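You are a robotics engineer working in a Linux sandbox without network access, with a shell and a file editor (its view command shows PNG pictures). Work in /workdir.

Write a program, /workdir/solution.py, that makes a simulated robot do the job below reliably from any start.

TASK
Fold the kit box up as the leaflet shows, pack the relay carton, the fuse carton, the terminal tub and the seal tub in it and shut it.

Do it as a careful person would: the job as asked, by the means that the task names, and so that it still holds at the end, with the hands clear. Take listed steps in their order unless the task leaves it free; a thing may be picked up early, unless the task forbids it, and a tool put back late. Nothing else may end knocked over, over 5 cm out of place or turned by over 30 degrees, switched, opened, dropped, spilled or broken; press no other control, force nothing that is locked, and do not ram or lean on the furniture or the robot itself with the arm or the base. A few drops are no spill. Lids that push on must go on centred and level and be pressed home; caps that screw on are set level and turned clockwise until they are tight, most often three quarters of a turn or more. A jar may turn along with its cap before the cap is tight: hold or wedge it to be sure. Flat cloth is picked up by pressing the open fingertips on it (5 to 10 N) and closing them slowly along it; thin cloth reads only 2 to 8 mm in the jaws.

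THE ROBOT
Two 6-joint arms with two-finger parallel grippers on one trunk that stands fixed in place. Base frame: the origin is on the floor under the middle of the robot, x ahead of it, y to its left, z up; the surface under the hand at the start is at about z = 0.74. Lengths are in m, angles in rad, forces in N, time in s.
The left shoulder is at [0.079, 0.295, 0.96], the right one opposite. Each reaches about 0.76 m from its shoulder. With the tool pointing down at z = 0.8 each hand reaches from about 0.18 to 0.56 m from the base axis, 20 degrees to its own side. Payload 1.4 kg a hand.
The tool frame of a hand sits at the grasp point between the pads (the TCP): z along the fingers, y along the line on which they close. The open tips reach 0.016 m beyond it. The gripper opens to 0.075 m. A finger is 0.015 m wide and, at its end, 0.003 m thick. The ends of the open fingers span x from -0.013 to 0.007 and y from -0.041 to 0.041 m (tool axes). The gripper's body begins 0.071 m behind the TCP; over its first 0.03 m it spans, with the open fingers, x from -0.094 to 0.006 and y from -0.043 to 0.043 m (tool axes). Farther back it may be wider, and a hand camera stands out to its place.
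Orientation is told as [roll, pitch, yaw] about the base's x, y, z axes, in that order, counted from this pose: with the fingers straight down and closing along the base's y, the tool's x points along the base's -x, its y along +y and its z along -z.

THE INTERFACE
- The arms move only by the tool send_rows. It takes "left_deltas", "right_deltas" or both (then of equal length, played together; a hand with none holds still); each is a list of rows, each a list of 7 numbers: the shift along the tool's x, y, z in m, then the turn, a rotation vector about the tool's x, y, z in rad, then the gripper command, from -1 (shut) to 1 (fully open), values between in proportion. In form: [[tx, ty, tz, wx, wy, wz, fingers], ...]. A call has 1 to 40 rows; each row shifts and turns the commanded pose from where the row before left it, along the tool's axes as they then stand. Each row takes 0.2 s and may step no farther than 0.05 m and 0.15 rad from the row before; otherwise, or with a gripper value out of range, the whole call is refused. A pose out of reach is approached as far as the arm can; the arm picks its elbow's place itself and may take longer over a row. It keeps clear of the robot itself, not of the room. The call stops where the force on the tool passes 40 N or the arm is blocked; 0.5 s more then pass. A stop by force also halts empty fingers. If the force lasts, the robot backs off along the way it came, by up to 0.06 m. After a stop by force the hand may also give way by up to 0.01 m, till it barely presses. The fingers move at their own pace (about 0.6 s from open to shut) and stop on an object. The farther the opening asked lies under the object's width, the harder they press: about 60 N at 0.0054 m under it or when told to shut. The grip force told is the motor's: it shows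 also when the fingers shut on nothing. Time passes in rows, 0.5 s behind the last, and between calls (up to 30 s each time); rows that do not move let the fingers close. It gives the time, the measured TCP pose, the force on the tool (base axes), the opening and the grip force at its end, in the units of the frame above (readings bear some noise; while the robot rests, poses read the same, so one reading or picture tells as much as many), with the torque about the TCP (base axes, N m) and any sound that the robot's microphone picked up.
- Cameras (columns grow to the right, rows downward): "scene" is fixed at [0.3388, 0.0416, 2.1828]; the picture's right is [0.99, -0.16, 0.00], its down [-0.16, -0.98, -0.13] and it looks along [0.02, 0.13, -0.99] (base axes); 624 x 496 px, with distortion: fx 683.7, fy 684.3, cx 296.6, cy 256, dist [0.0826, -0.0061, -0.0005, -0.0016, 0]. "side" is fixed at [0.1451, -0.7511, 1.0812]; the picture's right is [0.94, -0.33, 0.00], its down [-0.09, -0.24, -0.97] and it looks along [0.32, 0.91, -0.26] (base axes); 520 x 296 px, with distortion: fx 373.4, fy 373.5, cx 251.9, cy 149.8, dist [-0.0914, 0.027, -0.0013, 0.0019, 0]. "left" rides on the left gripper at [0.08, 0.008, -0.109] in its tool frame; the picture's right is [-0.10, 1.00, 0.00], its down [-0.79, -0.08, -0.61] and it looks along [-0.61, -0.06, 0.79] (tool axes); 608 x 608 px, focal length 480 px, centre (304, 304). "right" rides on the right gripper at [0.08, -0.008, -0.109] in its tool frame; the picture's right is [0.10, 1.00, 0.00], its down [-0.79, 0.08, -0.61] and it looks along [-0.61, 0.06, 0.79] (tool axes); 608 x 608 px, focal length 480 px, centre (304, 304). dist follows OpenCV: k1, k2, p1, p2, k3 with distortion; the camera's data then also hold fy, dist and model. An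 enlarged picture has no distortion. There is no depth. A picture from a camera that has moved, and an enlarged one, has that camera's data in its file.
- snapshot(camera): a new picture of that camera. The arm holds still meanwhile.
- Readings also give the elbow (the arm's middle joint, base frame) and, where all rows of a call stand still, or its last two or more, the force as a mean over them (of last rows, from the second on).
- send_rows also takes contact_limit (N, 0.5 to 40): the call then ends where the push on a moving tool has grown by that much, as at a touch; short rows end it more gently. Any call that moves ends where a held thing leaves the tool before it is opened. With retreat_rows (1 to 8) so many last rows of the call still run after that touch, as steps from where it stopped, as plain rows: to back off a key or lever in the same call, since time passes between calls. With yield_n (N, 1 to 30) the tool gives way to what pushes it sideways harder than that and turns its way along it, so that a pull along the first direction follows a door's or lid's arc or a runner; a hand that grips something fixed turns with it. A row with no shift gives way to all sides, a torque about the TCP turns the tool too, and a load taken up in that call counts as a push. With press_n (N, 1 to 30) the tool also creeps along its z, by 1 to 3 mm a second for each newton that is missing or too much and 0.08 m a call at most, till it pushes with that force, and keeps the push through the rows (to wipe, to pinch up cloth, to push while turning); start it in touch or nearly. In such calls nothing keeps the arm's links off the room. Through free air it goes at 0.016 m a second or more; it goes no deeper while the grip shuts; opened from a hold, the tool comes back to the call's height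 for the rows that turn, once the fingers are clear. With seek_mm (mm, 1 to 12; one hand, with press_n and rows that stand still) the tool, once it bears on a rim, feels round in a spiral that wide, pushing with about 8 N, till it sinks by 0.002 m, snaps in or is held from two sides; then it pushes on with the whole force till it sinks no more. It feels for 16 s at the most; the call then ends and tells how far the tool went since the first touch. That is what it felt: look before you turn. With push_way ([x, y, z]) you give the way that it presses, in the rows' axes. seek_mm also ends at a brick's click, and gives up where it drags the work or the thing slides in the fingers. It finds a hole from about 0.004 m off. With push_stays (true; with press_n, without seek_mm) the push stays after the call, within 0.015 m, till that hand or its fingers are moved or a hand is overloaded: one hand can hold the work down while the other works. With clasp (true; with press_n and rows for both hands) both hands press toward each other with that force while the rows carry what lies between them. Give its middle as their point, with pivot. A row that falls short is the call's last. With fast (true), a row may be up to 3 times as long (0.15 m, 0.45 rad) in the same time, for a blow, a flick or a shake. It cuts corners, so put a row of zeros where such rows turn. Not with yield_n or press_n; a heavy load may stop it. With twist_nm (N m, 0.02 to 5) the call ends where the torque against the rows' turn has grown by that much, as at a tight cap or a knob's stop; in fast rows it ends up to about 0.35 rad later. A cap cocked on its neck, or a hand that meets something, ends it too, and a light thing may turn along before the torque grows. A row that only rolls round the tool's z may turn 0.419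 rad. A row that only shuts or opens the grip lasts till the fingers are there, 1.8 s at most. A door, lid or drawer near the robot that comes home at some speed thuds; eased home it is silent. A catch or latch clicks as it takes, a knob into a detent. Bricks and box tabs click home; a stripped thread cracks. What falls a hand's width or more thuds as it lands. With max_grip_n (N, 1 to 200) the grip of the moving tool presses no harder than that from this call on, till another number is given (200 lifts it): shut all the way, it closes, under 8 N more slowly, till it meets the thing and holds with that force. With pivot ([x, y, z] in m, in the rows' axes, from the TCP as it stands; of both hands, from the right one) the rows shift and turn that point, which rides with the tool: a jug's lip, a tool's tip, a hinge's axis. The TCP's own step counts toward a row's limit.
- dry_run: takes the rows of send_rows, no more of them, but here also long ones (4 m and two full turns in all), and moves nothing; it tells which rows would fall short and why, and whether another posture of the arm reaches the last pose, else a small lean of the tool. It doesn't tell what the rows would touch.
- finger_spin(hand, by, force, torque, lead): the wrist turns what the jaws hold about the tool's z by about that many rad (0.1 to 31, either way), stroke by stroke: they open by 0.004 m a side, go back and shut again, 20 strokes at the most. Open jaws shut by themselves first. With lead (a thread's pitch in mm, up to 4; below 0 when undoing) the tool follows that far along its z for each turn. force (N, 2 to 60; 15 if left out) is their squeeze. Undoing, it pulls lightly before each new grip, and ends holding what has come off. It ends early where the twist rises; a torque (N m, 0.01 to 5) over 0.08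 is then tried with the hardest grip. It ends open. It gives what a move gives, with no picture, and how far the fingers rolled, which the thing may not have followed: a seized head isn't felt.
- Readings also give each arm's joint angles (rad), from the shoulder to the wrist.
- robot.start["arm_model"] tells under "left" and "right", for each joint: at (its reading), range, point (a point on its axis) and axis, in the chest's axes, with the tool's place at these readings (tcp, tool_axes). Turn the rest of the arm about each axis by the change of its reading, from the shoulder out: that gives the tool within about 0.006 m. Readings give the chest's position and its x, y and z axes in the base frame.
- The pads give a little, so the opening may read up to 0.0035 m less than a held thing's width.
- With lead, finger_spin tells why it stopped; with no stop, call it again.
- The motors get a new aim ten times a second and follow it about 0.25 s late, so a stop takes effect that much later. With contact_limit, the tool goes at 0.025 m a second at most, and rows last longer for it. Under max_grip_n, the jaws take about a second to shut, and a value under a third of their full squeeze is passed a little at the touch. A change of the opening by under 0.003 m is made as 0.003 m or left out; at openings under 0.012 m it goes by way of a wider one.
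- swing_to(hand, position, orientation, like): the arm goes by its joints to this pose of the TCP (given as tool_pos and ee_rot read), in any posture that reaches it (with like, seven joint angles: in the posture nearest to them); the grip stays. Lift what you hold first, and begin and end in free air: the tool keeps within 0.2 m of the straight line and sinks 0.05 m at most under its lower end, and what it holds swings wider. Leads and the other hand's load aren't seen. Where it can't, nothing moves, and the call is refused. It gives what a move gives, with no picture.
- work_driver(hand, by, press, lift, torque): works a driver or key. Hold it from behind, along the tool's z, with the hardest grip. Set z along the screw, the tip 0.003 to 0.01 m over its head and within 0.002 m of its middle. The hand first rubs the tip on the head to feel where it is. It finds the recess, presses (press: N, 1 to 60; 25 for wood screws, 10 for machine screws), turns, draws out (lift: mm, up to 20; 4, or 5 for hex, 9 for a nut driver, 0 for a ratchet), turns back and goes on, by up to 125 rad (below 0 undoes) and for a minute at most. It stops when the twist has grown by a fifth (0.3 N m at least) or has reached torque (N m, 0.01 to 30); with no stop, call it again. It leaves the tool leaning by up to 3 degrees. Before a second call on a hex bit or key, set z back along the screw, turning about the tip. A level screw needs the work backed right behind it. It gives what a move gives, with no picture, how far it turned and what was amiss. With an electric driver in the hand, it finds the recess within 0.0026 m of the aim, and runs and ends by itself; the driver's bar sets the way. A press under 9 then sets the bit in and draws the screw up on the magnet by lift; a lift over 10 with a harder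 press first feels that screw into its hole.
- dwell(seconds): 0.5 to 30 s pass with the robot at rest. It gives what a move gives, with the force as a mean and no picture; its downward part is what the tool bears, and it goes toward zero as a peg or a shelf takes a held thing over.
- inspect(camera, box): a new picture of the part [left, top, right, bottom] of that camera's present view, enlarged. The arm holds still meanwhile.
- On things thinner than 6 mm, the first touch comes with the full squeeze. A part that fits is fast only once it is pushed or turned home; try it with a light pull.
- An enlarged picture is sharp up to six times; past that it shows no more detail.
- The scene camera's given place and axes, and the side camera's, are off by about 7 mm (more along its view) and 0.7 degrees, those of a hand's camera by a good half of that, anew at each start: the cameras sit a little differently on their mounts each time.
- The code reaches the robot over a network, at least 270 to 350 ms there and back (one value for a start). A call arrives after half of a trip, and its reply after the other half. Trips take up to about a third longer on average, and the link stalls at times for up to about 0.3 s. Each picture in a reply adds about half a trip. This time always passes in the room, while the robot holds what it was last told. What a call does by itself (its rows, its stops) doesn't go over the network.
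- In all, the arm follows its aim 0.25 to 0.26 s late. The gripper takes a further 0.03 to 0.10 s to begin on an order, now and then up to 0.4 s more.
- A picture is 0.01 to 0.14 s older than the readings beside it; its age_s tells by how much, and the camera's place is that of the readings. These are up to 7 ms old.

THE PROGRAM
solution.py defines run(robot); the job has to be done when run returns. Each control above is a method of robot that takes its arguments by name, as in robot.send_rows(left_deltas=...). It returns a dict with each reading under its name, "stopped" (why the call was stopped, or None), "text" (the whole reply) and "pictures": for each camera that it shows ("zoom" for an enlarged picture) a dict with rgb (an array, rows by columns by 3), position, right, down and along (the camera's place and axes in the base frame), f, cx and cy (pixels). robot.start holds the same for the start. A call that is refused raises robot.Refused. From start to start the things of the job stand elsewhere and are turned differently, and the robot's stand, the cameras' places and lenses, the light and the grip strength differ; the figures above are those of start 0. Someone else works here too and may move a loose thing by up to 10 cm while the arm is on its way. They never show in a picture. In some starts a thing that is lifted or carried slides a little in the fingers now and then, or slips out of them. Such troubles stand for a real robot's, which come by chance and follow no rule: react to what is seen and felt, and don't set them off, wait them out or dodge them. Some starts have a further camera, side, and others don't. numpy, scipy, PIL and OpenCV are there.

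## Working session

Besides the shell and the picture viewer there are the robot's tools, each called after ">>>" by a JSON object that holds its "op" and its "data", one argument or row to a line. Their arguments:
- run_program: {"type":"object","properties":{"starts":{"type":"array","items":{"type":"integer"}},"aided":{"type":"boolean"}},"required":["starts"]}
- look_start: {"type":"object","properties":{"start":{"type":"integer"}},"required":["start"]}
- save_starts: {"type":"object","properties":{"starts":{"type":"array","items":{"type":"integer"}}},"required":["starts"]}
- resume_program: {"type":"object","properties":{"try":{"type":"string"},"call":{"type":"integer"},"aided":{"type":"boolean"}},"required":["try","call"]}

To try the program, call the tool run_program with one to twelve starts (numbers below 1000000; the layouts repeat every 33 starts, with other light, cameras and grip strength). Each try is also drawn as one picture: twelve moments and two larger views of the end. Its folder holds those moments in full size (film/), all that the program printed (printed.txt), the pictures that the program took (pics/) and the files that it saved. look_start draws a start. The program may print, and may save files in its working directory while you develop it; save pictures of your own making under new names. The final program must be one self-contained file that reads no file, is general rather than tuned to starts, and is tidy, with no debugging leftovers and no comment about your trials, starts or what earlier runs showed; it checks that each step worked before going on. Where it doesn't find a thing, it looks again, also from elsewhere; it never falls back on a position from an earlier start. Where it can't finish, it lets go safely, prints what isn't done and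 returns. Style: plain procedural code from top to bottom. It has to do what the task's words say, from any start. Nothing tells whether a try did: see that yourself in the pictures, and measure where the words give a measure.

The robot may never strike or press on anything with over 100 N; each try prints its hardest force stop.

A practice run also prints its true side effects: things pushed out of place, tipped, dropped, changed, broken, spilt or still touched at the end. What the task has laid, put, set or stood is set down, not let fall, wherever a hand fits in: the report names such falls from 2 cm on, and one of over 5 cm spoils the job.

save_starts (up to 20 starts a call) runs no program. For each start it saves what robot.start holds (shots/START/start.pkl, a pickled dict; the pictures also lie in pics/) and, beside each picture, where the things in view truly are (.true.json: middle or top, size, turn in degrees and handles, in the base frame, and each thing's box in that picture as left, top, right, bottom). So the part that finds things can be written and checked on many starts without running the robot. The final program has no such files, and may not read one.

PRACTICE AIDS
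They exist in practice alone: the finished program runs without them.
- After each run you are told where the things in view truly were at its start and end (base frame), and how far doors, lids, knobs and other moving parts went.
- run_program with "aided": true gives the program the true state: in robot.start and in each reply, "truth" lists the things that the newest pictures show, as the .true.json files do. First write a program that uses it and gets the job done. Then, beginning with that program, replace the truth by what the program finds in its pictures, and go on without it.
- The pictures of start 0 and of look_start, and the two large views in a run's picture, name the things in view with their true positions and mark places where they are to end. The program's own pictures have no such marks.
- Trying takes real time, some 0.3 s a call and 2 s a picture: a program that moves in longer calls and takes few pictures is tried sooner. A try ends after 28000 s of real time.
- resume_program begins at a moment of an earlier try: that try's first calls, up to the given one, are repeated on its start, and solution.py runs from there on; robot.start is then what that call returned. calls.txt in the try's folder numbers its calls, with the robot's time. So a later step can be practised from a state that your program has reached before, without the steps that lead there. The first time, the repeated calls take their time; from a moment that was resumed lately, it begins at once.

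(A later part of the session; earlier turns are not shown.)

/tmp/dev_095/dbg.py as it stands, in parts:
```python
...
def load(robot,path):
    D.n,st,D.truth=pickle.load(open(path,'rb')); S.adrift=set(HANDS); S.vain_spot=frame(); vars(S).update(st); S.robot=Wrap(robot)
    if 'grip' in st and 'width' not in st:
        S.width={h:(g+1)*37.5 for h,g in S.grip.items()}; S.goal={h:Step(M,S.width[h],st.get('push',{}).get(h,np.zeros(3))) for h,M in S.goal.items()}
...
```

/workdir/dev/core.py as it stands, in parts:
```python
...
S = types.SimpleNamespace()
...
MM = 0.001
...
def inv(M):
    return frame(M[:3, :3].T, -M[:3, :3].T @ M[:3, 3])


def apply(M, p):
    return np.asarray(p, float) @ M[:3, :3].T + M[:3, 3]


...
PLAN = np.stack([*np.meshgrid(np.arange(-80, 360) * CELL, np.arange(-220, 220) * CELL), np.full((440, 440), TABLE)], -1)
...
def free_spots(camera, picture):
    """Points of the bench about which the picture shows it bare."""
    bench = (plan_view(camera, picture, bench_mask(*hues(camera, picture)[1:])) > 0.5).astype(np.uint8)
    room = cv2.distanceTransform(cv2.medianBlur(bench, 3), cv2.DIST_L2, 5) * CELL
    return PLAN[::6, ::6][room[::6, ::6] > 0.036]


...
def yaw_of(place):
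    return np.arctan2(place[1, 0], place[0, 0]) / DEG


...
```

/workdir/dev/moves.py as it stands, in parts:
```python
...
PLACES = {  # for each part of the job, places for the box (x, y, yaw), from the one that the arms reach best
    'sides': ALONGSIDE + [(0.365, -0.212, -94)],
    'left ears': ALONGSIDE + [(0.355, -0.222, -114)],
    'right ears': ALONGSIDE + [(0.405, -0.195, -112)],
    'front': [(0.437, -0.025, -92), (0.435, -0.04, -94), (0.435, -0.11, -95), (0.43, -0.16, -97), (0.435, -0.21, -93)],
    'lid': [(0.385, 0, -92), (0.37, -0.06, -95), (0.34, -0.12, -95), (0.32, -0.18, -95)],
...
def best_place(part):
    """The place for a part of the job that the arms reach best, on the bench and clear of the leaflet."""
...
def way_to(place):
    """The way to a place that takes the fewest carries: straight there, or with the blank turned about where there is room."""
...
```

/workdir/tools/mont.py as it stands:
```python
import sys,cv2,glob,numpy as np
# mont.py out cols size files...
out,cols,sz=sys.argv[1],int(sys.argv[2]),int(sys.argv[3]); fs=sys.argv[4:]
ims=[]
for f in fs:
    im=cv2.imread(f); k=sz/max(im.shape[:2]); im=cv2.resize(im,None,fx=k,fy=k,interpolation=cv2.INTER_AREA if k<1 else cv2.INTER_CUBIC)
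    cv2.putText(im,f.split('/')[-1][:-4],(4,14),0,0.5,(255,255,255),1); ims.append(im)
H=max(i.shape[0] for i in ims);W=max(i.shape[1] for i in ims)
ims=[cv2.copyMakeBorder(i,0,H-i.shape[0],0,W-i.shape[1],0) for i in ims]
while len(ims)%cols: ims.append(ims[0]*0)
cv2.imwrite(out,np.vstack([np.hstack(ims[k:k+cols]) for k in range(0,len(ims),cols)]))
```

```bash
cd /workdir && sed -n 215,595p dev/steps.py
```

```text
    look_before(hand)
    follow({hand: [on_wall(hand, 22, 30)]}, 0.08)
    set_grip(hand, 0)


def slip_under(hand, beside, under):
    follow({hand: [beside._replace(pose=shifted(beside.pose, UP * height)) for height in (0.08, 0.014)]}, 0.12)
    follow({hand: [beside, under]}, 0.04)


BESIDE_ROLL = stance2(-45, 33, -6)


def raise_front():
    """Tilt the tray by a back ear, lay the flat front panels on a finger of the other hand, and bend them up with that."""
    def on_ear(z, width, tilt=0):
        there, pivot = step('right', (-52, 63.5, z), stance2(0, 28, 0), width), box_place() @ frame(p=(0.0865, 0.0665, 0))
        return there._replace(pose=pivot @ frame(ry(tilt * DEG) @ rx(-0.2 * tilt * DEG)) @ inv(pivot) @ there.pose)

    def under(front=0, out=0, push=0):
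        R, width = rx(-0.4 * front * DEG) @ attitude(*stance2(-90, 63, 2)), np.interp(front, (0, 50), (42, 70))
        point, _ = on_blank('inner', (60 + out, -151, -1.5 - np.interp(front, (0, 75), (11, 27))), front=front, top=0, inner=0)
        point[2] = max(point[2], 5)
        return posed('left', point + np.sign(R[2, 1]) * R[:, 1] * width / 2, R, width, push * np.array([-0.3, sin(front), cos(front)]))
    travel('right', on_ear(85, 30), on_ear(58, 30))
    look_before('right')
    follow({'right': [on_ear(18, 30)]}, 0.08)
    set_grip('right', 0)
    follow({'right': [on_ear(20, 0, 9)]}, 0.05)
    slip_under('left', under(out=48), under())
    settle(['left'], 0.003, 2)
    follow({'right': [on_ear(18, 0, 4)]}, 0.05)
    set_grip('right', 26)
    follow({'right': [on_ear(62, 26, 4)]})
    hold_floor('right', 16, 8, 22, BESIDE_ROLL, False)
    follow({'left': [under(a, 0, f) for a, f in ((12, 4), (25, 4.5), (40, 3.5), (55, 3), (75, 3))]}, 0.05)
    wait(5)
    follow({'left': [under(55), under(35), under(26), under(26, 56)]}, 0.06)
    expect('front', 33, 10)
    follow({'left': [step('left', (110, -140, 70), stance2(-10, 25, 10), 30)]})
    look('left', 'front')


def roll_point(front, top, inner, bite, lean):
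    """Where a fingertip bears on the outside of the inner wall near its edge, and the slope of that contact."""
    angles = np.cumsum([front, top, inner])
    slope = min(lean, 90 - angles[2])
    y = -66.5 - cos(angles) @ [43, 6.9, 39.8] - 1.5 * sin(angles[2]) + bite * sin(slope)
    z = 1.5 + sin(angles) @ [43, 6.9, 39.8] - 1.5 * cos(angles[2]) - bite * cos(slope)
    return y, z, slope


ROLL = [  # front, top, inner, lean, opening, push
    (28, 7, 6, 25, 0, 4), (42, 7, 6, 25, 0, 3), (58, 6, 5, 22, 0, 2.5), (75, 6, 5, 18, 14, 2.5), (90, 8, 7, 12, 24, 3),
    (92, 18, 14, 8, 32, 7), (92, 32, 12, 6, 36, 6), (92, 48, 10, 6, 42, 5), (92, 68, 9, 10, 46, 5), (91, 85, 12, 14, 46, 8)]
FOLD_DOWN = [  # height of the outer fingertip, opening, lean, downward push
    (35, 39, 14, 6), (28, 39, 8, 8), (24, 37, 3, 6), (20, 31, 0, 4), (17, 24, 0, 2), (17, 18, 0, 0)]


def roll_front(hand):
    """Push the front wall upright and on over its top, till the inner wall lies level over the tray."""
    def P(front, top, inner, lean, width=0, push=0, off=0, x=29):
        y, z, slope = roll_point(*np.maximum([front, top, inner], [fold('front'), fold('top'), fold('inner')]), 13, lean - 10)
        return step(hand, (x, y - 3 * max(cos(slope), 0) - off, max(z, 3)), stance2(0, 30 - 0.5 * lean, lean), width, 90,
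                    (0, push * cos(slope), push * sin(slope)))
    beside = P(0, 0, 0, 20, off=22, x=150)
    follow({hand: [beside._replace(pose=shifted(beside.pose, UP * 0.03)), P(0, 0, 0, 22, off=22, x=90), P(0, 0, 0, 25, off=18)]})
    look_before(hand)
    if fold('front') < 15:
        raise Lost('the front wall lies flat')
    follow({hand: [P(0, 0, 0, 25)] + [P(*row) for row in ROLL[:6] if row[0] > fold('front')]}, 0.04)
    if not work(hand, P(*ROLL[6]), [0, 1, 0], (0, 2, 4, 6), 10):
        return False
    follow({hand: [P(*row) for row in ROLL[7:]]}, 0.04)
    return work(hand, P(*ROLL[-1]), -UP, (0, 2, 4, 6), 6) and reached(hand)[1] > -72


def on_front(hand, z, width, lean=0, down=0, back=0, y=-68):
    """The outer finger on the outside of the front wall."""
    return step(hand, (30, y, z), stance2(0, 30 - 0.5 * max(lean, 0), lean), width, -90, (0, back, -down))


def straddle_front(hand):
    """Stand a front wall that is curled already upright with the outer finger, the inner one over the inner wall."""
    def P(front, off=0, up=0, push=0):
        point, _ = on_blank('front', (30, -100, -1.5), front=front)
        return on_front(hand, point[2] + up, 48, 28, back=push, y=point[1] - off)
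    follow({hand: [P(fold('front'), 20, 60), P(fold('front'), 20)]})
    follow({hand: [P(front, push=2.5) for front in np.linspace(fold('front'), 90, 4)]}, 0.04)
    return True


def fold_down(hand):
    """Press the inner wall down into the tray with the inner finger, while the outer one backs the front wall."""
    return all(work(hand, on_front(hand, z, width, lean, down, 3), -UP, range(0, 17, 2), 5) for z, width, lean, down in FOLD_DOWN)


def lock_front(hand):
    """Squeeze the inner wall to the front wall, then ease the grip while the other hand presses the tabs home."""
    def about(z, back, width=0):
        return step(hand, (30, -60 - (z > 20) * 3, z), stance2(0, 30, back), width)

    def on_top(z, push=0):
        return step(other, (52, -62, z), stance2(-80, 36, 0), force=(0, 0, -push))
    other = OTHER[hand]
    for k in range(3):
        set_grip(hand, 0, max_grip_n=200)
        for back in (3, 6, 9, 12):
            follow({hand: [about(17, back)]}, 0.03, 0.2, rest=2)
            if S.now[hand + '_gripper_width'] < 0.0115:
                break
        if S.now[hand + '_gripper_width'] < 0.006:
            break
        follow({hand: [about(17, 0)]}, 0.03, 0.2)
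        if k == 0:
            follow({other: [step(other, (x, 14, z), BESIDE_ROLL) for x, z in ((33, 3), (56, 60))] + [on_top(62), on_top(56)]}, 0.1)
            settle([other], 0.0015, 2)
        for squeeze in (16, 10, 6):
            follow({other: [on_top(47), on_top(47, 6)]}, 0.03)
            follow({hand: [about(17, 0)]}, rest=4, max_grip_n=squeeze)
            follow({other: [on_top(46, 20)]}, rest=5)
            if 'click' in S.heard:
                break
        follow({other: [on_top(47), on_top(57)]})
        if 'click' in S.heard:
            break
        set_grip(hand, 20)
    if S.width[other] == 0 and reached(other)[2] > 30:
        follow({other: [step(other, (90, -62, 85), stance2(-80, 36, 0))]})
    return 'click' in S.heard


def fold_front(hand='left'):
    S.heard = ''
    hold_floor(OTHER[hand], 33, 14, 20, BESIDE_ROLL)
    folds = {'front': 45}
    if (straddle_front if fold('top') + fold('inner') > 85 else roll_front)(hand):
        folds = {'front': 52, 'top': 54, 'inner': max(fold('inner'), 4)}
        if fold_down(hand):
            folds = {'front': 90, 'top': 84, 'inner': 95} if lock_front(hand) else {'front': 52, 'top': 52, 'inner': 56}
    M, width, _ = present(hand)
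    follow({hand: [Step(M, width), Step(M, max(width, 36)), Step(shifted(M, rz(S.x[5]) @ [0, -0.015, 0.05]), max(width, 36))]},
           0.06, max_grip_n=200)
    for name, degrees in folds.items():
        expect(name, degrees, 2 if 'click' in S.heard else 6)
    for name in ('rside', 'lside', 'rfe', 'lfe') * ('click' in S.heard):
        expect(name, 90, 1.5)


def raise_lid(place):
    def under(back=0, lid=0, out=0, push=0):
        angle = back + lid
        point, _ = on_blank('lid', (96 + out, np.interp(angle, (30, 90), (168, 196)), -1.5), back=back, lid=lid)
        point += [0, 7 * sin(angle), -18 * max(cos(angle), 0)]
        point[2] = max(point[2], 4)
        return step('right', point, stance2(-90, 52, 12), 0, force=(0, -push * sin(angle), push * cos(angle)))
    take_wall('left')
    follow({'left': [on_wall('left', 57, 0)]}, 0.05)
    shift_box('left', place)
    slip_under('right', under(out=45), under())
    follow({'left': [on_wall('left', 26, 0)]}, 0.05)
    set_grip('left', 30)
    follow({'left': [on_wall('left', 70, 30)]})
    hold_floor('left', 32, -12, 18, stance2(20, 26, 14), False)
    follow({'right': [under(b, 5, 0, f) for b, f in ((10, 3), (20, 3), (35, 2), (50, 1.5), (65, 1.5), (80, 1.5), (92, 2))]}, 0.05)
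    follow({'right': [under(91, a, 0, f) for a, f in ((15, 4), (28, 4), (40, 3))]}, 0.05)
    wait(10)
    follow({'right': [under(b, a) for b, a in ((75, 30), (60, 24), (45, 15))] + [under(42, 12, 45)]}, 0.06)
    expect('back', 48, 6)
    expect('lid', 20, 6)


def sloped(slope):
    """The folds of back wall and lid when the lid is drawn from its rest to this slope."""
    extra = slope - fold('back') - fold('lid')
    return {'back': fold('back') + 0.6 * extra, 'lid': fold('lid') + 0.4 * extra}


def on_flap(hand, width=0, back_off=0, slope=86, flap=0, place=(52, 220), bearing=215):
    return pinch(hand, 'flap', place, bearing, 1, width, back_off, **sloped(slope), flap=flap)


def take_lid(upright=86):
    """Hold the box down, put the right hand's open jaws about the top of the leaning lid and draw it upright with them."""
    def P(slope, width, back_off=0):
        R = rz(-0.45 * (upright - slope) * DEG) @ on_flap('right', slope=upright).pose[:3, :3]
        return Step(frame(R, on_flap('right', slope=slope).pose[:3, 3] - back_off * MM * R[:, 2]), width)
    hold_floor('left', 34, -12, 18, stance2(20, 26, 14))
    leaning = fold('back') + fold('lid')
    follow({'right': [P(leaning - 2, 60, 55)]})
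    look_before('right')
    follow({'right': [P(leaning - 2, 60), P((leaning + upright) / 2, 44), P(upright, 16)]}, 0.07)
    for panel, degrees in sloped(upright).items():
        expect(panel, degrees, 2)


def on_wing(hand, wing, width=0, back_off=0):
    return pinch(hand, 'rwing', (100, 176), 204, 1, width, back_off, **sloped(86), rwing=wing)


def astride(hand, x, front, width, push=0):
    """The jaws astride the upright lid's side edge, the front pad this far before the lid."""
    middle, _ = on_blank('lid', (x, 164, front - width / 2), **sloped(86))
    there = posed(hand, middle, np.eye(3), width, (-push, 0, 0))
    return there._replace(pose=frame(on_wing(hand, 0).pose[:3, :3], there.pose[:3, 3]))


def twist_wing(hand, last=113):
    """Pinch a wing and twist it inward as far as the hand can."""
    follow({hand: [on_wing(hand, 0, 40, 45), on_wing(hand, 0, 40), on_wing(hand, 0, 14)]}, 0.08)
    set_grip(hand, 0)
    follow({hand: [on_wing(hand, a) for a in np.linspace(0, last, 9)]}, 0.05, 0.4, rest=15)
    follow({hand: [on_wing(hand, a) for a in (96, 80, 64)]}, 0.05, 0.4)
    set_grip(hand, 24)
    follow({hand: [on_wing(hand, 64, 24, 36), on_wing(hand, 34, 30, 38), astride(hand, 130, 22, 38)]}, 0.08)


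def lay_wing_over(hand):
    """Slide the jaws over the lid's edge, so that they lay the wing over against the lid. Gives whether they get there."""
    follow({hand: [astride(hand, 130, 22, 38), astride(hand, 104, 22, 38)]}, 0.08)
    settle([hand], 0.0015, 3)
    follow({hand: [astride(hand, 92, 22, 38), astride(hand, 79, 22, 38, 1.5)]}, 0.03)
    follow({hand: [astride(hand, 70, 22, 30, 2), astride(hand, 50, 22, 26, 2.5)]}, 0.03, rest=2)
    there = reached(hand)[0] < 68
    if there:
        settle([hand], 0.004, 2)
        follow({hand: [astride(hand, 48, 11, 12.5, 1)]}, 0.03)
        wait(5)
    follow({hand: [astride(hand, 50, 38, 42), astride(hand, 100, 38, 56), astride(hand, 132, 38, 56)]}, 0.05)
    return there


def fold_wing(hand):
    name = hand[0] + 'wing'
    if fold(name) < 30:
        twist_wing(hand)
    for _ in range(3):
        there = lay_wing_over(hand)
        expect(name, 92, 5)
        look('scene', name)
        if there and fold(name) > 82:
            return


def fold_wings():
    """Each hand folds its wing while the other holds the lid upright."""
    take_lid()
    set_grip('right', 0)
    lift_hand('left')
    follow({'left': [step('left', (170, 0, 100), (-60, 0, 40))]})
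    fold_wing('left')
    follow({'left': [on_flap('left', 30, 62), on_flap('left', 30), on_flap('left', 14)]}, 0.08)
    set_grip('left', 0)
    set_grip('right', 30)
    follow({'right': [on_flap('right', 30, 70)]}, 0.08)
    fold_wing('right')
    set_grip('left', 40)
    follow({'left': [on_flap('left', 40, 70)]}, 0.06)
    expect('back', 48, 5)
    expect('lid', 20, 5)


def fold_flap(last=120):
    """Pinch the flap and turn it forward, while the lid leans back to spare the wrist."""
    def P(flap, slope, width=0, back_off=0):
        return on_flap('right', width, back_off, slope, flap, (50, 257), 229)
    take_lid()
    follow({'right': [P(0, 86, 16), P(0, 86, 14)]}, 0.06)
    set_grip('right', 0)
    follow({'right': [P(a, np.interp(a, (0, 20, 120), (86, 80, 41))) for a in np.linspace(0, last, 12)]}, 0.05, 0.4)
    wait(8)
    follow({'right': [P(last * 0.8, 54), P(last * 0.58, 64)]}, 0.05, 0.4)
    set_grip('right', 18)
    follow({'right': [P(last * 0.58, 64, 18, 50)]}, 0.06)
    expect('flap', 0.58 * last, 8)
    expect('back', 41, 6)
    expect('lid', 20, 6)


def on_lid(hand, back, lid, push=0, x=60, along=75, clear=0):
    slope = back + lid
    point, axes = on_blank('lid', (x, 109.8 + along, -1.5 - clear - np.interp(slope, (100, 180), (7, 2))), back=back, lid=lid)
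    return step(hand, point, stance2(-90, np.interp(slope, (100, 180), (52, 35)), 12), force=push * axes[:, 2])


def on_corner(hand, gape, flap, wider=0, above=0, push=0):
    """The open jaws astride the fold between lid and flap, one fingertip on each."""
    folds = {'back': 90, 'lid': 90 - gape, 'flap': flap}
    upper, _ = on_blank('lid', (20, 208, -1.5), **folds)
    lower, axes = on_blank('flap', (20, 254, -1.5), **folds)
    across = upper - lower
    return step(hand, (upper + lower) / 2 + UP * above, stance2(0, 18, np.arctan2(across[2], across[1]) / DEG),
                np.linalg.norm(across) + wider, force=push * axes[:, 2] - 1.2 * UP * (above == 0))


def spread_walls():
    """Push the side walls outward, as far as their ears let them, to make room for the wings."""
    def both(*steps):
        return {hand: [step(hand, (x, -18, z), stance2(-90, 12, 6), force=(push, 0, 0)) for x, z, push in steps] for hand in HANDS}
    follow(both((73, 85, 0), (73, 58, 0)))
    for hand in HANDS:
        look_before(hand)
    follow(both((73, 33, 0), (79, 33, 0), (79, 33, 5)), 0.04, rest=6)
    follow(both((76, 33, 0), (76, 58, 0), (110, 85, 0)), 0.06)


def on_roll(z, width, y=-63, back=0):
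    return step('left', (45, y, z), stance2(0, 12, back), width)


def swing_lid():
    """Push the lid over, while the other hand holds the box at first. Gives whether its wings go in between the walls."""
    back, lid = fold('back'), fold('lid')
    follow({'left': [on_roll(85, 34), on_roll(60, 34)],
            'right': [on_lid('right', back, lid, x=140, clear=15), on_lid('right', back, lid, clear=15)]}, 0.1)
    look_before('left')
    follow({'left': [on_roll(32, 34)]}, 0.06)
    set_grip('left', 0)
    follow({'right': [on_lid('right', b, a, f) for b, a, f in ((back, lid, 0), (60, 22, 0.5), (75, 25, 0.8), (86, 27, 1))]}, 0.05)
    set_grip('left', 30)
    follow({'left': [on_roll(56, 30, back=15), on_roll(60, 30, -115, 15)]}, 0.1)
    follow({'right': [on_lid('right', 90, a, 2.2) for a in (36, 47, 59)]}, 0.05, rest=2)
    lag = (reached('right') - on_blank('lid', (60, 184.8, -5), back=90, lid=59)[0]) @ [0, sin(31), cos(31)]
    expect('back', 90, 1)
    expect('lid', 59 - 0.76 * lag, 5)
    box_may_have_moved(0.003, 0.03)
    if look('left', 'lid') and fold('lid') > 50:
        return True
    way = [on_lid('right', b, a) for b, a in ((90, 42), (80, 30), (60, 24))]
    follow({'right': way + [on_lid('right', 49, 23, x=x, clear=15) for x in (60, 140)]}, 0.05)
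    expect('back', 49, 5)
    expect('lid', 23, 5)
    return False


def behind_box(x, y, z, push=0):
    return step('right', (x, y, z), stance2(-72, 46, -7), force=(0, -push, 0))


def tuck_flap():
    """Bend the flap in behind the front wall, with a finger behind the box. Bent too far, it would not hold the lid."""
    follow({'right': [on_lid('right', 90, 59, 2.2)]}, 0.05)
    settle(['right'], 0.003, 2)
    follow({'left': [on_roll(125, 40, -115, 10), on_corner('left', 32, 70, 6, 25), on_corner('left', 32, 70, 6, 4)]}, 0.1)
    follow({'left': [on_corner('left', 26, 70, 4)]}, 0.04)
    follow({'right': [on_lid('right', 90, 58, clear=15), behind_box(70, 92, 75), behind_box(40, 92, 14), behind_box(-8, 88, 10)]}, 0.1)
    follow({'right': [behind_box(-8, 75, 10)]}, 0.03)
    extra = 0
    for gape, flap, push in (25, 85, 2), (25, 100, 3.9), (24, 108, 4.6), (21, 108, 4.6), (17, 108, 4.5), (11, 104, 3.9):
        goals = {'left': on_corner('left', gape, flap, push=push + extra), 'right': behind_box(-8, 75, 10, max(push + extra - 2, 0))}
        follow({hand: [goal] for hand, goal in goals.items()}, 0.02)
        left, right = ((tip(hand) - goal.pose)[:3, 3] @ box_place()[:3, 1] / MM for hand, goal in goals.items())
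        extra = np.clip(extra - 0.3 * (left - right - 4.5), -1.5, 1) * (flap > 90)
    follow({'left': [on_top(10, 35, 20, 2), on_top(6, 32, 10, 3), on_top(0, 31, 0, 4), on_top(0, 31, 0, 6)],
            'right': [behind_box(-8, y, 10) for y in (75, 75, 80, 88)]}, 0.03)
    wait(10)
    follow({'left': [on_top(0), on_top(25)], 'right': [behind_box(20, 92, 14), behind_box(60, 92, 60)]}, 0.03)
    stand_by('right')
    check_lid()


def on_top(gape, width=31, lean=0, push=0):
    """A fingertip on the lid near its front edge, the other before the box."""
    point, _ = on_blank('lid', (20, 208, -1.5), back=90, lid=90 - gape)
    return step('left', point, stance2(0, 18, lean), width, 90, (0, 0, -push))


def press_lid():
    """Press a lid whose flap is in the rest of the way."""
    follow({'left': [on_top(35)]}, 0.1)
    follow({'left': [on_top(0, push=4), on_top(0, push=9)]}, 0.03)
    wait(20)
    follow({'left': [on_top(0), on_top(25)]}, 0.03)
    check_lid()


def check_lid():
    for name, degrees in (('back', 88), ('lid', 92), ('flap', 86)):
        expect(name, degrees, 4)
    follow({'left': [step('left', (130, -20, 85), stance2(-10, 22, 5), 75)]})
    look('left', 'lid', 'back')
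```

```bash
cd /workdir && cat tools/scan14.py; cat dev/items.py | sed -n 130,275p
```

```text
# scan places for each stage against a stand: joint room and hand-to-stand gap
import sys; sys.path.insert(0,'/workdir/dev'); sys.path.insert(0,'/workdir/tools')
from fake import *
import fake,main,moves,items,fitpose,pickle
from moves import *
F.verbose=False; F.gaps=False
REC=[]
def rec(paths,*a,**k):
    S.heard='click'; name=sys._getframe(1).f_code.co_name
    if name in('travel','lift_hand','work'): name=sys._getframe(2).f_code.co_name
    for h,p in paths.items():
        for st in p: REC.append((h,inv(box_place())@st.pose,st.width,name))
        S.goal[h]=p[-1]
steps.follow=moves.follow=core.follow=rec
def record(stage,pl=(0.37,-0.14,-100),L=None):
    setup(*pl); S.stand=frame(p=(9,0,TABLE)); S.edge=0.2; S.heard=""
    if L is not None: lay(L)
    for h in HANDS: S.goal[h]=step(h,(170,0,85),(-90,0,15))
    REC.clear()
    def sb():
        for h in HANDS: stand_by(h)
    if stage=='sides':
        for h in('right','left'): raise_side(h); sb()
    if stage=='le': folds(rside=87,lside=87); turn_ears('left'); sb()
    if stage=='re': folds(rside=87,lside=87); turn_ears('right'); sb()
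    if stage=='raise': folds(rside=87,lside=87,rfe=84,lfe=84,rbe=82,lbe=82); raise_front(); sb()
    if stage=='front': folds(rside=87,lside=87,rfe=84,lfe=84,rbe=82,lbe=82,front=33); fold_front(); sb()
    if stage=='frontR': folds(rside=87,lside=87,rfe=84,lfe=84,rbe=82,lbe=82,front=33); fold_front('right'); sb()
    if stage=='lid': tray(); raise_lid(box_place()); sb()
    if stage=='wings': tray(); folds(back=48,lid=20); fold_wings(); sb()
    if stage=='flap': tray(); folds(back=48,lid=20,rwing=92,lwing=92); fold_flap(); sb()
    if stage=='shut': tray(); folds(back=43,lid=18,rwing=92,lwing=92,flap=70); spread_walls(); swing_lid(); tuck_flap(); sb()
    return [(h,M,apply(inv(np.eye(4)),hand_points(M,w)),n) for h,M,w,n in REC]
def judge(R,B):
    j={};g={};b={}
    for h,M,P,n in R:
        k=h[0]+':'+n; W=apply(B,P); q=ik(h,B@M@inv(TIP)); m=min((q-Q_LOW).min(),(Q_HIGH-q).min(),q[2]+1.05)-5*apart(fk(h,q),B@M@inv(TIP))[0]
        j[k]=min(j.get(k,9),m); g[k]=min(g.get(k,9),stand_gaps(W).min()); b[k]=min(b.get(k,9),np.hypot(np.maximum(W[:,0]-0.16,0),np.maximum(W[:,2]-0.87,0)).min())
    return j,g,b
def tell(R,pl):
    B=place_of(*pl); j,g,b=judge(R,B)
    print(np.round(np.array(pl)*[1000,1000,1]),'j',*['%s %.2f'%kv for kv in j.items() if kv[1]<0.12],'| stand',*['%s %.0f'%(k,v*1000) for k,v in g.items() if v<0.02],'| body',*['%s %.0f'%(k,v*1000) for k,v in b.items() if v<0.02],'| blank %.0f'%(1000*outline_gap(B)))
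def lay(s): L=fitpose.LAY[s]; S.stand,S.edge=L['stand'],L['edge']
if __name__=='__main__':
    for st,part in (('sides','sides'),('le','left ears'),('re','right ears'),('raise','front'),('front','front'),('lid','lid'),('wings','wings'),('flap','shut'),('shut','shut')):
        print('==',st)
        for s in map(int,sys.argv[1:]):
            setup(); lay(s); B=best_place(part); pl=(B[0,3],B[1,3],yaw_of(B)); R=record(st,pl,s); print(s,end=' '); tell(R,pl)
    low, high = (on_item(grasp, centre, yaw, width, h).pose for h in (0, 0.06))
    room = min(joint_room(grasp.hand, low), joint_room(grasp.hand, high))
    if room < 0.08:
        return np.inf
    points = hand_points(low, width)
    gap = min(near.query(points, distance_upper_bound=0.02)[0].min(), room_gap(points) - 0.012, 0.02)
    return 200 * max(0.35 - room, 0) + 0.2 * ((0.02 - gap) / MM) ** 2 if gap > -0.005 else np.inf


def own_hand(name):
    """The hand on that side of the box where a thing is to lie."""
    return 'left' if ITEMS[name].spot[0] < 0 else 'right'


def choose_grasp(name, hands, for_packing):
    """The best way to take a thing, or None. For packing, the hand is nearly upright and takes a carton by its sides."""
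    def tilts(hand):
        return range(-8 if hand == own_hand(name) else 8, 17, 8) if for_packing else range(-24, 41, 8)
    centre, yaw, size, _ = S.items[name]
    near, best = obstacles(name), (np.inf, None)
    turns = range(0, 360, 30 if size[0] == size[1] else 180 if for_packing else 90)
    spans = {turn: size[0] if turn % 180 else size[1] for turn in turns}
    options = [(abs(tilt) + 3 * abs(roll) + 25 * hands.index(hand) + 4 * (spans[turn] - size[1]),
                Grasp(hand, turn, tilt, roll, spans[turn])) for hand in hands for turn in turns
               for tilt in tilts(hand) for roll in (0, -8, 8, -16, 16)]
    for cost, grasp in sorted(options):
        if cost < best[0]:
            best = min(best, (cost + awkwardness(grasp, centre, yaw, 24, near), grasp), key=lambda b: b[0])
    return best[1]


def holding(grasp):
    return abs(S.now[grasp.hand + '_gripper_width'] / MM - grasp.span) < 6


def pick(name, grasp):
    """Take a thing up gently. Gives whether the hand has it."""
    hand = grasp.hand
    centre, yaw, size, _ = S.items[name]
    travel(hand, on_item(grasp, centre, yaw, 75, 0.06))
    found = sight_item(name, hand, take(hand))
    core.report(name, found)  #dev
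    if not found or np.linalg.norm(found.centre - centre) > 0.025 or found.size != size:
        return False
    centre, yaw = found.centre, yaw + wrap(2 * (found.yaw - yaw)) / 2 * (size[0] != size[1])
    S.items[name] = found._replace(yaw=yaw)
    if min(joint_room(hand, on_item(grasp, centre, yaw, 0, h).pose) for h in (0, 0.04)) < -0.1:
        return False
    follow({hand: [on_item(grasp, centre, yaw, min(grasp.span + 24, 75), h) for h in (0.04, 0)]}, 0.06)
    settle([hand], 0.002, 2)
    set_grip(hand, 0, max_grip_n=8)
    wait(0.5)
    follow({hand: [on_item(grasp, centre, yaw, 0, 0.02)]}, 0.06)
    return holding(grasp)


def put(name, grasp, centre, yaw, floor):
    """Set the held thing down and draw the hand up from it."""
    hand, size = grasp.hand, S.items[name].size
    follow({hand: [on_item(grasp, centre, yaw, 0, floor + h) for h in (0.012, 0)]}, 0.04, rest=2)
    wide = S.now[hand + '_gripper_width'] / MM + 9
    set_grip(hand, wide, max_grip_n=200)
    follow({hand: [on_item(grasp, centre, yaw, wide, 0.07)]}, 0.06)
    S.items[name] = Sighting(np.r_[centre[:2], TABLE + floor + size[2] * MM / 2], yaw, size, 0)


def in_the_way(points, places):
    """Whether a thing at these points would meet the box or the hands that work on it at any of these places."""
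    x, y = np.array([apply(inv(B), points)[..., :2].T / MM for B in places]).swapaxes(0, 1)
    return ((abs(x) < 225) & (y > -225) & (y < 335) | (abs(x - 200) < 100) & (abs(y - 200) < 95)).any(0)


def parking_spot(name, grasp, places, spots):
    """The nearest of these spots that is within easy reach and out of the way, with the turn of the thing there."""
    hand, centre, near = grasp.hand, S.items[name].centre, obstacles(name)
    spots = spots[(spots[:, 0] > S.edge + 0.05) & (stand_gaps(spots) > 0.08)]
    spots = spots[~in_the_way(spots + [0, SIGN[hand] * 0.015, 0], places) & (near.query(spots)[0] > 0.06)]
    spread = np.linalg.norm(spots - SHOULDER[hand] * [1, 1, 0] - TABLE * UP, axis=1)
    for spot in spots[np.argsort(abs(spread - 0.35) + 0.4 * np.linalg.norm(spots - centre, axis=1))][:60]:
        turned = np.arctan2(*(SHOULDER[hand] - spot)[1::-1]) - grasp.turn * DEG
        if awkwardness(grasp, spot, turned, 9, near) < 30:
            return spot, turned
    return None


def set_aside(name, hands, places):
    """Set a thing on a free spot of the bench, within easy reach and clear of these places of the box."""
    grasp = choose_grasp(name, hands, False)
    if not grasp:
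        raise Unfinished('the %s is out of reach' % name)
    hand, centre, near = grasp.hand, S.items[name].centre, obstacles(name)
    level = grasp._replace(roll=0)
    parking = parking_spot(name, level, places, free_spots('scene', take('scene')))
    for y in (0.38, 0.5):
        parking = parking or parking_spot(name, level, places, free_spots(hand, look_out(hand, [0.4, -SIGN[hand] * y, TABLE])))
    if not parking:
        raise Unfinished('there is no room for the %s' % name)
    spot, turned = parking
    core.trace('aside %s %s to %s' % (name, grasp, spot))  #dev
    if pick(name, grasp):
        crowded = near.query(np.linspace(centre, spot, 30))[0].min() < 0.045
        height = 0.045 if crowded else 0.02
        travel(hand, on_item(grasp, *S.items[name][:2], 0, height), on_item(level, spot, turned, 0, height), speed=0.12)
        if holding(grasp):
            put(name, level, spot, turned, 0)
    set_grip(hand, 60, max_grip_n=200) if S.width[hand] == 0 else None
    withdraw(hand)


def make_room(places):
    """Set aside the things that are in the way at these places of the box."""
    withdraw(*HANDS)
    for _ in range(12):
        blocking = [name for name in ITEMS if in_the_way(find_item(name).centre, places)]
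        if not blocking:
            return
        name = min(blocking, key=lambda n: np.linalg.norm(S.items[n].centre - SHOULDER[own_hand(n)]))
        set_aside(name, [own_hand(name), OTHER[own_hand(name)]], places)
    raise Unfinished('the bench could not be cleared')


def packed(name):
    x, y, _ = apply(inv(box_place()), S.items[name].centre) / MM
    return abs(x) < 70 and abs(y) < 48


def pack(name):
    """Set a thing in the box with the hand on its side; if it lies awkwardly for that, only bring it nearer."""
    hand = 'left' if apply(inv(box_place()), S.items[name].centre)[0] < 0 else 'right'
    grasp = choose_grasp(name, [hand], True)
    core.trace(str(grasp))  #dev
    if not grasp:
        return set_aside(name, [hand], [box_place()])
    if pick(name, grasp):
        level = grasp._replace(roll=0)
        yaw = S.x[5] + ((180 if hand == 'left' else 0) - grasp.turn) * DEG
        beside, spot = (at(*p, 0, np.eye(3))[:3, 3] for p in ((SIGN[hand] * 150, 0), ITEMS[name].spot))
        travel(hand, on_item(grasp, *S.items[name][:2], 0, 0.045), on_item(level, beside, yaw, 0, 0.045),
               on_item(level, beside, yaw, 0, 0.055), on_item(level, spot, yaw, 0, 0.055), speed=0.12)
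        if holding(grasp) and look(hand):
            put(name, level, at(*ITEMS[name].spot, 0, np.eye(3))[:3, 3], yaw, CARD)
        elif holding(grasp):
            follow({hand: [on_item(level, beside, yaw, 0, 0.055)]})
            put(name, level, beside, yaw, 0)
    set_grip(hand, 60, max_grip_n=200) if S.width[hand] == 0 else None
    withdraw(hand)
```

```bash
cd /workdir && grep -n "hold_floor" -A6 /tmp/dev_093/steps.py | sed -n 1,9p; sed -n '/STAGE look_round/,$p' runs/097_start146/log.txt | grep -v " look scene" | cut -c1-170 | tail -42; grep -h "aside" runs/09[5-7]_start{146,179,278}/log.txt | cut -c1-170; sed -n 578,615p dev/core.py
```

```text
40:def hold_floor(hand, x, y, press=16, stance=(-90, 0, 28), check=True):
41-    high = max(18, (present(hand).pose[2, 3] - TABLE) / MM)
42-    follow({hand: [step(hand, (x, y, z), stance) for z in (high, 18)]})
43-    if check:
44-        look_before(hand)
45-    follow({hand: [step(hand, (x, y, 3), stance, force=(0, 0, -f)) for f in (0, press)]}, 0.04)
46-
--
125:    hold_floor(OTHER[hand], 34, 0, 20)
[29] STAGE look_round  |  (354 -181 741 y-135 t0)
[29] CHECKPOINT look_round call 29 clock 51.2 real 71
[30] ITEM relay carton [280.   44.4 756. ] y117 (46, 34, 30) m0.6 true ([0.291, 0.042, 0.755], -63.0, 0)
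[34] travel L[-304.9 -421.   168.3] e[ 0.3  0.4 -1.7] F[0 1 0] w75 |  (354 -181 741 y-135 t0)
[36] travel L[-246.2 -444.2  181.7] e[ 0.8 -0.6  1.7] F[-2  1  1] w75 |  (354 -181 741 y-135 t0)
[36] ITEM fuse carton [295.2 267.6 751. ] y76 (55, 32, 20) m0.5 true ([0.31, 0.263, 0.75], 76.0, 0)
[40] travel R[172.9  50.1 167.7] e[ 0.6 -0.5 -2.3] F[ 2 -2 -1] w75 |  (354 -181 741 y-135 t0)
[42] travel R[194.4  -7.4 180. ] e[0.4 0.5 0. ] F[1 1 1] w75 |  (354 -181 741 y-135 t0)
[42] ITEM terminal tub [ 273.2 -396.7  754. ] y-2 (40, 40, 26) m0.5 true ([0.287, -0.4, 0.753], 173.0, 0)
[43] ITEM seal tub [ 241.2 -333.4  752. ] y0 (36, 36, 22) m1.4 true ([0.253, -0.337, 0.751], -109.0, 0)
[45] travel R[123.9 149.5 168.9] e[-0.1  0.1 -1.1] F[ 2 -4 -1] w75 |  (354 -181 741 y-135 t0)
[47] travel R[199.9 227.6 168.3] e[ 1.6 -1.6 -1.7] F[ 1 -5 -1] w75 |  (354 -181 741 y-135 t0)
[48] UNFINISHED there is no room for the seal tub
[49] release L[-245.5 -444.1  181.1] e[ 0.3  0.3 -0.1] F[0 0 1] w75 |  (354 -181 741 y-135 t0)
[50] release R[200.6 227.4 167.6] e[ 0.7 -0.3 -0.6] F[ 1 -3 -1] w75 |  (354 -181 741 y-135 t0)
[52] release L[-244.7 -445.1  216.1] e[ 0.8 -0.9 -0. ] F[ 0 -2 -2] w75 |  (354 -181 741 y-135 t0)
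[54] release R[201.  228.3 202.2] e[ 0.7  0.4 -0.2] F[-1  2  1] w75 |  (354 -181 741 y-135 t0)
[55] travel L[-247.7 -444.3  178.9] e[-0.7 -0.6 -1.1] F[ 3 -1  0] w75 |  (354 -181 741 y-135 t0)
[56] travel R[194.1  -7.  180.5] e[0.1 0.8 0.5] F[-1  2  1] w75 |  (354 -181 741 y-135 t0)
[48] aside seal tub Grasp(hand='right', turn=240, tilt=-8, roll=0, span=36) to [ 0.3 -0.6  0.7]  |  (354 -181 741 y-135 t0) t84 real 105
[66] aside seal tub Grasp(hand='right', turn=150, tilt=-16, roll=0, span=36) to [ 0.3 -0.6  0.7]  |  (354 -181 741 y-135 t0) t117 real 146
[94] aside terminal tub Grasp(hand='right', turn=90, tilt=0, roll=0, span=40) to [ 0.4 -0.6  0.7]  |  (354 -181 741 y-135 t0) t174 real 220
[120] aside relay carton Grasp(hand='left', turn=0, tilt=0, roll=0, span=34) to [0.4 0.3 0.7]  |  (354 -181 741 y-135 t0) t230 real 297
[48] aside seal tub Grasp(hand='right', turn=240, tilt=-8, roll=0, span=36) to [ 0.3 -0.6  0.7]  |  (354 -181 741 y-135 t0) t81 real 119
[75] aside terminal tub Grasp(hand='right', turn=90, tilt=0, roll=0, span=40) to [ 0.4 -0.6  0.7]  |  (354 -181 741 y-135 t0) t139 real 193
[99] aside relay carton Grasp(hand='left', turn=0, tilt=0, roll=0, span=34) to [0.4 0.3 0.7]  |  (354 -181 741 y-135 t0) t193 real 263
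[34] aside seal tub Grasp(hand='right', turn=270, tilt=0, roll=0, span=36) to [ 0.3 -0.6  0.7]  |  (354 -181 741 y-135 t0) t52 real 81
[51] aside terminal tub Grasp(hand='right', turn=90, tilt=0, roll=0, span=40) to [ 0.3 -0.6  0.7]  |  (354 -181 741 y-135 t0) t85 real 116
[69] aside relay carton Grasp(hand='left', turn=0, tilt=0, roll=0, span=34) to [0.4 0.3 0.7]  |  (354 -181 741 y-135 t0) t120 real 167
[34] aside seal tub Grasp(hand='right', turn=270, tilt=0, roll=0, span=36) to [ 0.3 -0.6  0.7]  |  (354 -181 741 y-135 t0) t50 real 77
[51] aside terminal tub Grasp(hand='right', turn=90, tilt=0, roll=0, span=40) to [ 0.3 -0.6  0.7]  |  (354 -181 741 y-135 t0) t83 real 121
[68] aside relay carton Grasp(hand='left', turn=0, tilt=0, roll=0, span=34) to [0.4 0.3 0.7]  |  (354 -181 741 y-135 t0) t115 real 170


def free_spots(camera, picture):
    """Points of the bench about which the picture shows it bare."""
    bench = (plan_view(camera, picture, bench_mask(*hues(camera, picture)[1:])) > 0.5).astype(np.uint8)
    room = cv2.distanceTransform(cv2.medianBlur(bench, 3), cv2.DIST_L2, 5) * CELL
    return PLAN[::6, ::6][room[::6, ::6] > 0.036]


def survey(picture):
    """Find the bench's front edge and the foot of the leaflet's stand."""
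    _, red, blue, light = hues('scene', picture)
    X = PLAN

    def plan(mask):
        return (plan_view('scene', picture, mask) > 0.5).astype(np.uint8)
    share = plan(bench_mask(red, blue, light) & (light > 0.65))[20:-20].mean(0)
    rise = np.convolve(np.minimum(share, 0.6 * share.max()), [1] * 13 + [-1] * 13, 'same') * (abs(X[0, :, 0] - 0.23) < 0.22)
    S.edge = X[0, rise.argmax(), 0] - CELL / 2
    pale = plan((abs(red - 0.05) < 0.14) & (blue > -0.25) & (light > 1.0)) * ((X[..., 0] > 0.38) & (abs(X[..., 1]) < 0.45))
    pale = cv2.morphologyEx(cv2.morphologyEx(pale, cv2.MORPH_CLOSE, np.ones((3, 3))), cv2.MORPH_OPEN, np.ones((3, 3)))
    count, labels, stats, _ = cv2.connectedComponentsWithStats(pale)
    if count > 1 and stats[1:, cv2.CC_STAT_AREA].max() > 700:
        board = X[labels == 1 + stats[1:, cv2.CC_STAT_AREA].argmax()]
        turns = np.arange(-40, 41) * DEG
        depths = [board @ rz(turn)[:, 0] for turn in turns]
        R = rz(turns[np.argmax([(depth < depth.min() + 0.012).sum() for depth in depths])])
        behind, along = (board @ R)[:, :2].T
        near, far = (along[behind < behind.min() + depth].min() for depth in (0.025, 0.05))
        S.stand = frame(R, R @ [behind.min(), min(2 * near - far, near + 0.015) - CELL, TABLE])


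def stand_gaps(points):
    """How far points are from the leaflet's stand, whose board leans back from its foot."""
    behind, along, up = apply(inv(S.stand), points).T
    return np.hypot(np.maximum(-along, 0), np.maximum(0.45 * up - 0.89 * behind, 0))
```

```bash
cd /workdir && ls runs/097_start146/pics | tail -12; python tools/mont.py /tmp/m146.png 3 520 $(ls runs/097_start146/pics/*.png | tail -3); sed -n 385,448p dev/core.py
```

```text
048_zoom.json
048_zoom.png
050_right.json
050_right.png
053_zoom.json
053_zoom.png
054_scene.json
054_scene.png
056_right.json
056_right.png
059_right.json
059_right.png
def hues(camera, picture):
    """Smoothed picture, its log red/green and blue/green with the colour cast taken out, and its brightness."""
    image = cv2.GaussianBlur(picture['rgb'].astype(np.float32), (0, 0), 0.8)
    red, blue = (np.log((image[..., k] + 4) / (image[..., 1] + 4)) for k in (0, 2))
    if camera in S.cast:
        bench = (abs(red - S.cast[camera][0] + 0.27) < 0.14) & (abs(blue - S.cast[camera][1] + 0.18) < 0.2)
    else:  # the bench is green in warm and in cold light alike
        bench = abs(red + blue + 0.46) < 0.18
    bench &= image[..., 1] > 40
    if bench.mean() > 0.08:
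        bench &= image[..., 1] > 0.5 * np.percentile(image[..., 1][bench], 90)
        S.cast[camera] = np.median(red[bench]) + 0.25, np.median(blue[bench]) + 0.18, np.median(image[..., 1][bench])
    cast = S.cast.get(camera, (0, 0, 100))
    return image, red - cast[0], blue - cast[1], image[..., 1] / cast[2]


def gripper_parts(width):
    """The gripper as convex lumps of points in the tool's frame."""
    def lump(xs, ys, zs):
        return np.array([(x, y, z) for x in xs for y in ys for z in zs], float)
    parts = [lump((-101, 7), (-44, 44), (-66, -92)), lump((-76, -12), (-32, 32), (-92, -200)),
             lump((-15, 100), (-22, 22), (-112, -140))]
    cuts = [(16, -5, 2.2), (-12, -30, 7), (-30, -46, 13), (-44, -62, 19), (-57, -96, 27), (-68, -98, 33)]
    for side in (-1, 1):
        inner = side * width / MM / 2
        for pair in zip(cuts, cuts[1:]):
            parts.append(np.vstack([lump((x, 7), (inner, inner + side * thick), (z,)) for z, x, thick in pair]))
    return [part * MM for part in parts]


def hands_mask(camera, picture, C):
    mask = np.zeros(picture['rgb'].shape[:2], np.uint8)
    for hand in HANDS:
        parts = gripper_parts(S.now[hand + '_gripper_width'])
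        for part in parts[:1] + parts[3:] if hand == camera else parts:
            X = apply(tool(hand), part)
            depth = (X - C[:3, 3]) @ C[:3, 2]
            if depth.min() > 0.01:
                hull = cv2.convexHull(project(picture, C, X).round().astype(np.int32))
                cv2.fillConvexPoly(mask, hull, 1)
                cv2.polylines(mask, [hull], True, 1, int(2 + 0.004 * picture['f'] / depth.mean()))
    return mask > 0


def sample(image, points):
    return map_coordinates(image, [points[..., 1], points[..., 0]], order=1, mode='nearest')


def card_mask(red, blue, light):
    return (red > 0.06) & (red < 0.5) & (blue < -0.15) & (blue > -0.75) & (light > 0.25)


def bench_mask(red, blue, light):
    return (abs(red + 0.25) < 0.14) & (abs(blue + 0.18) < 0.16) & (light > 0.5)


def on_box(picture, C, mask):
    """Those patches of a mask that the box overlaps, as it is estimated."""
    _, labels = cv2.connectedComponents(mask.astype(np.uint8))
    X = rim_in_room(panel_frames(box_pose(), S.x[FOLDS]))
    u = project(picture, C, X[(X - C[:3, 3]) @ C[:3, 2] > 0.02]).round().astype(int)
    u = u[((u >= 0) & (u < mask.shape[::-1])).all(1)]
    return mask & np.isin(labels, labels[u[:, 1], u[:, 0]])
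```

View /tmp/m146.png

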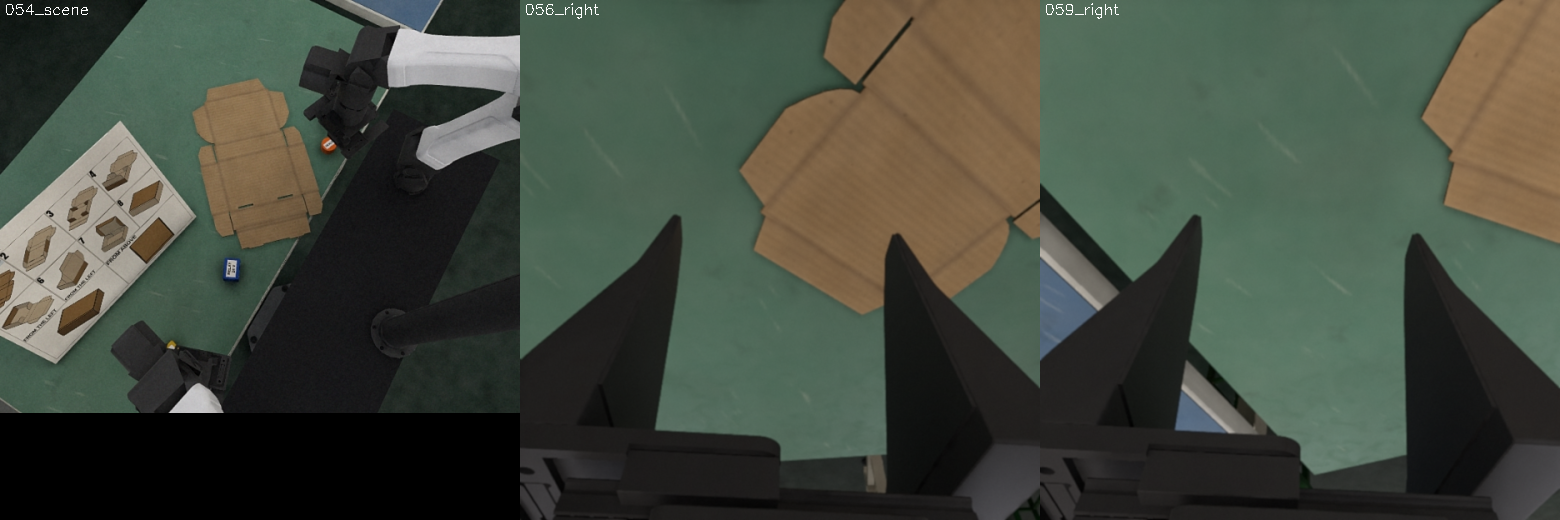

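```bash
cd /workdir && cat > /tmp/sp146.py <<'E'
import sys,json; sys.path.insert(0,'/workdir/dev')
import pickle,core,moves
from core import *
from moves import *
from PIL import Image
np.set_printoptions(precision=3,suppress=True,linewidth=190)
n,st,tr=pickle.load(open('runs/097_start146/ck_look_round.pkl','rb')); vars(S).update(st)
def pic(n):
    p=json.load(open('runs/097_start146/pics/%s.json'%n)); p['rgb']=np.array(Image.open('runs/097_start146/pics/%s.png'%n).convert('RGB')); return p
print(list(pic('054_scene')))
places=[best_place(p) for p in PLACES]; way=way_to(places[0])
print([np.r_[B[:2,3],yaw_of(B)] for B in places],S.edge)
sp=free_spots('scene',pic('054_scene'))
G=PLAN[::6,::6]
def blocked(P,places,block):
    x,y=np.array([apply(inv(B),P)[...,:2].T/MM for B in places]).swapaxes(0,1)
    return ((abs(x)<225)&(y>-225)&(y<335)).any(0) if not block else ((abs(x-200)<100)&(abs(y-200)<95)).any(0)
for j in range(G.shape[0]):
    if not -0.72<G[j,0,1]<-0.3: continue
    row=''
    for i in range(G.shape[1]):
        P=G[j,i]
        if not 0.15<P[0]<0.62: continue
        free=np.linalg.norm(sp-P,axis=1).min()<1e-4; Q=P[None]+[0,0.015,0]
        c='#' if blocked(Q,way+places,0) else 'L' if blocked(Q,places[-3:],1) else 'b' if blocked(Q,way+places,1) else '.'
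        row+=c+('*' if free else ' ')
    print('%.3f'%G[j,0,1],row)
E
python /tmp/sp146.py; grep -n "200, \|abs(x - 200)" /tmp/dev_093/items.py
```

```text
['position', 'right', 'down', 'along', 'f', 'cx', 'cy', 'fy', 'dist', 'model', 'age_s', 'rgb']
[array([  0.365,  -0.212, -94.   ]), array([   0.355,   -0.222, -114.   ]), array([   0.405,   -0.195, -112.   ]), array([  0.433,  -0.189, -94.714]), array([  0.323,  -0.171, -95.   ]), array([  0.328,  -0.048, -88.   ]), array([  0.365,  -0.143, -93.286])] 0.1935
-0.660 . . . . . . . . . . . . .*.*.*.*.*.*.*.*. . . . . . 
-0.642 . . . . . . . . . . . . .*.*.*.*.*.*.*.*.*. . . . . 
-0.624 . . . . . . . . . . . . .*.*.*.*.*.*.*b*.*.*. . . . 
-0.606 . . . . . . . . . . b . . b . b*.*b*b*b*.*.*.*. . . 
-0.588 . . . . . . . . . b b b b b b b b*b*b*b*b*.*b*b*.*. 
-0.570 . . . . . . . . b b b b b b # # b #*b*b*b*b*#*#*.*.*
-0.552 . . . . . . . b b b b b b # # # # #*#*#*#*#*#*#*b*.*
-0.534 . . . . . . b b b b b b # # # # # #*#*#*#*#*#*#*#*b*
-0.516 . . . . . b b b b b b # # # # # #*#*#*#*#*#*#*#*#*#*
-0.498 . . . . b b b b b b # # # # # # #*#*#*#*#*#*#*#*#*#*
-0.480 . . . b b b b b b # # # # # # # #*#*#*#*#*#*#*#*#*#*
-0.462 . . . . b b b b # # # # # # # # #*#*#*#*#*#*#*#*#*#*
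-0.444 . . . . . # # # # # # # # # # # #*# # # #*#*#*#*#*#*
-0.426 # # # # # # # # # # # # # # # # # # # # # #*#*#*#*#*
-0.408 # # # # # # # # # # # # # # # # # # # # # # #*#*#*#*
-0.390 # # # # # # # # # # # # # # # # # # # # # # # #*#*#*
-0.372 # # # # # # # # # # # # # # # # # # # # # # # # #*#*
-0.354 # # # # # # # # # # # # # # # # # # # # # # # # # #*
-0.336 # # # # # # # # # # # # # # # # # # # # # # # # # # 
-0.318 # # # # # # # # # # # # # # # # # # # # # # # # # # 
199:    return ((abs(x) < 225) & (y > -225) & (y < 335) | (abs(x - 200) < 100) & (abs(y - 200) < 95)).any(0)
```

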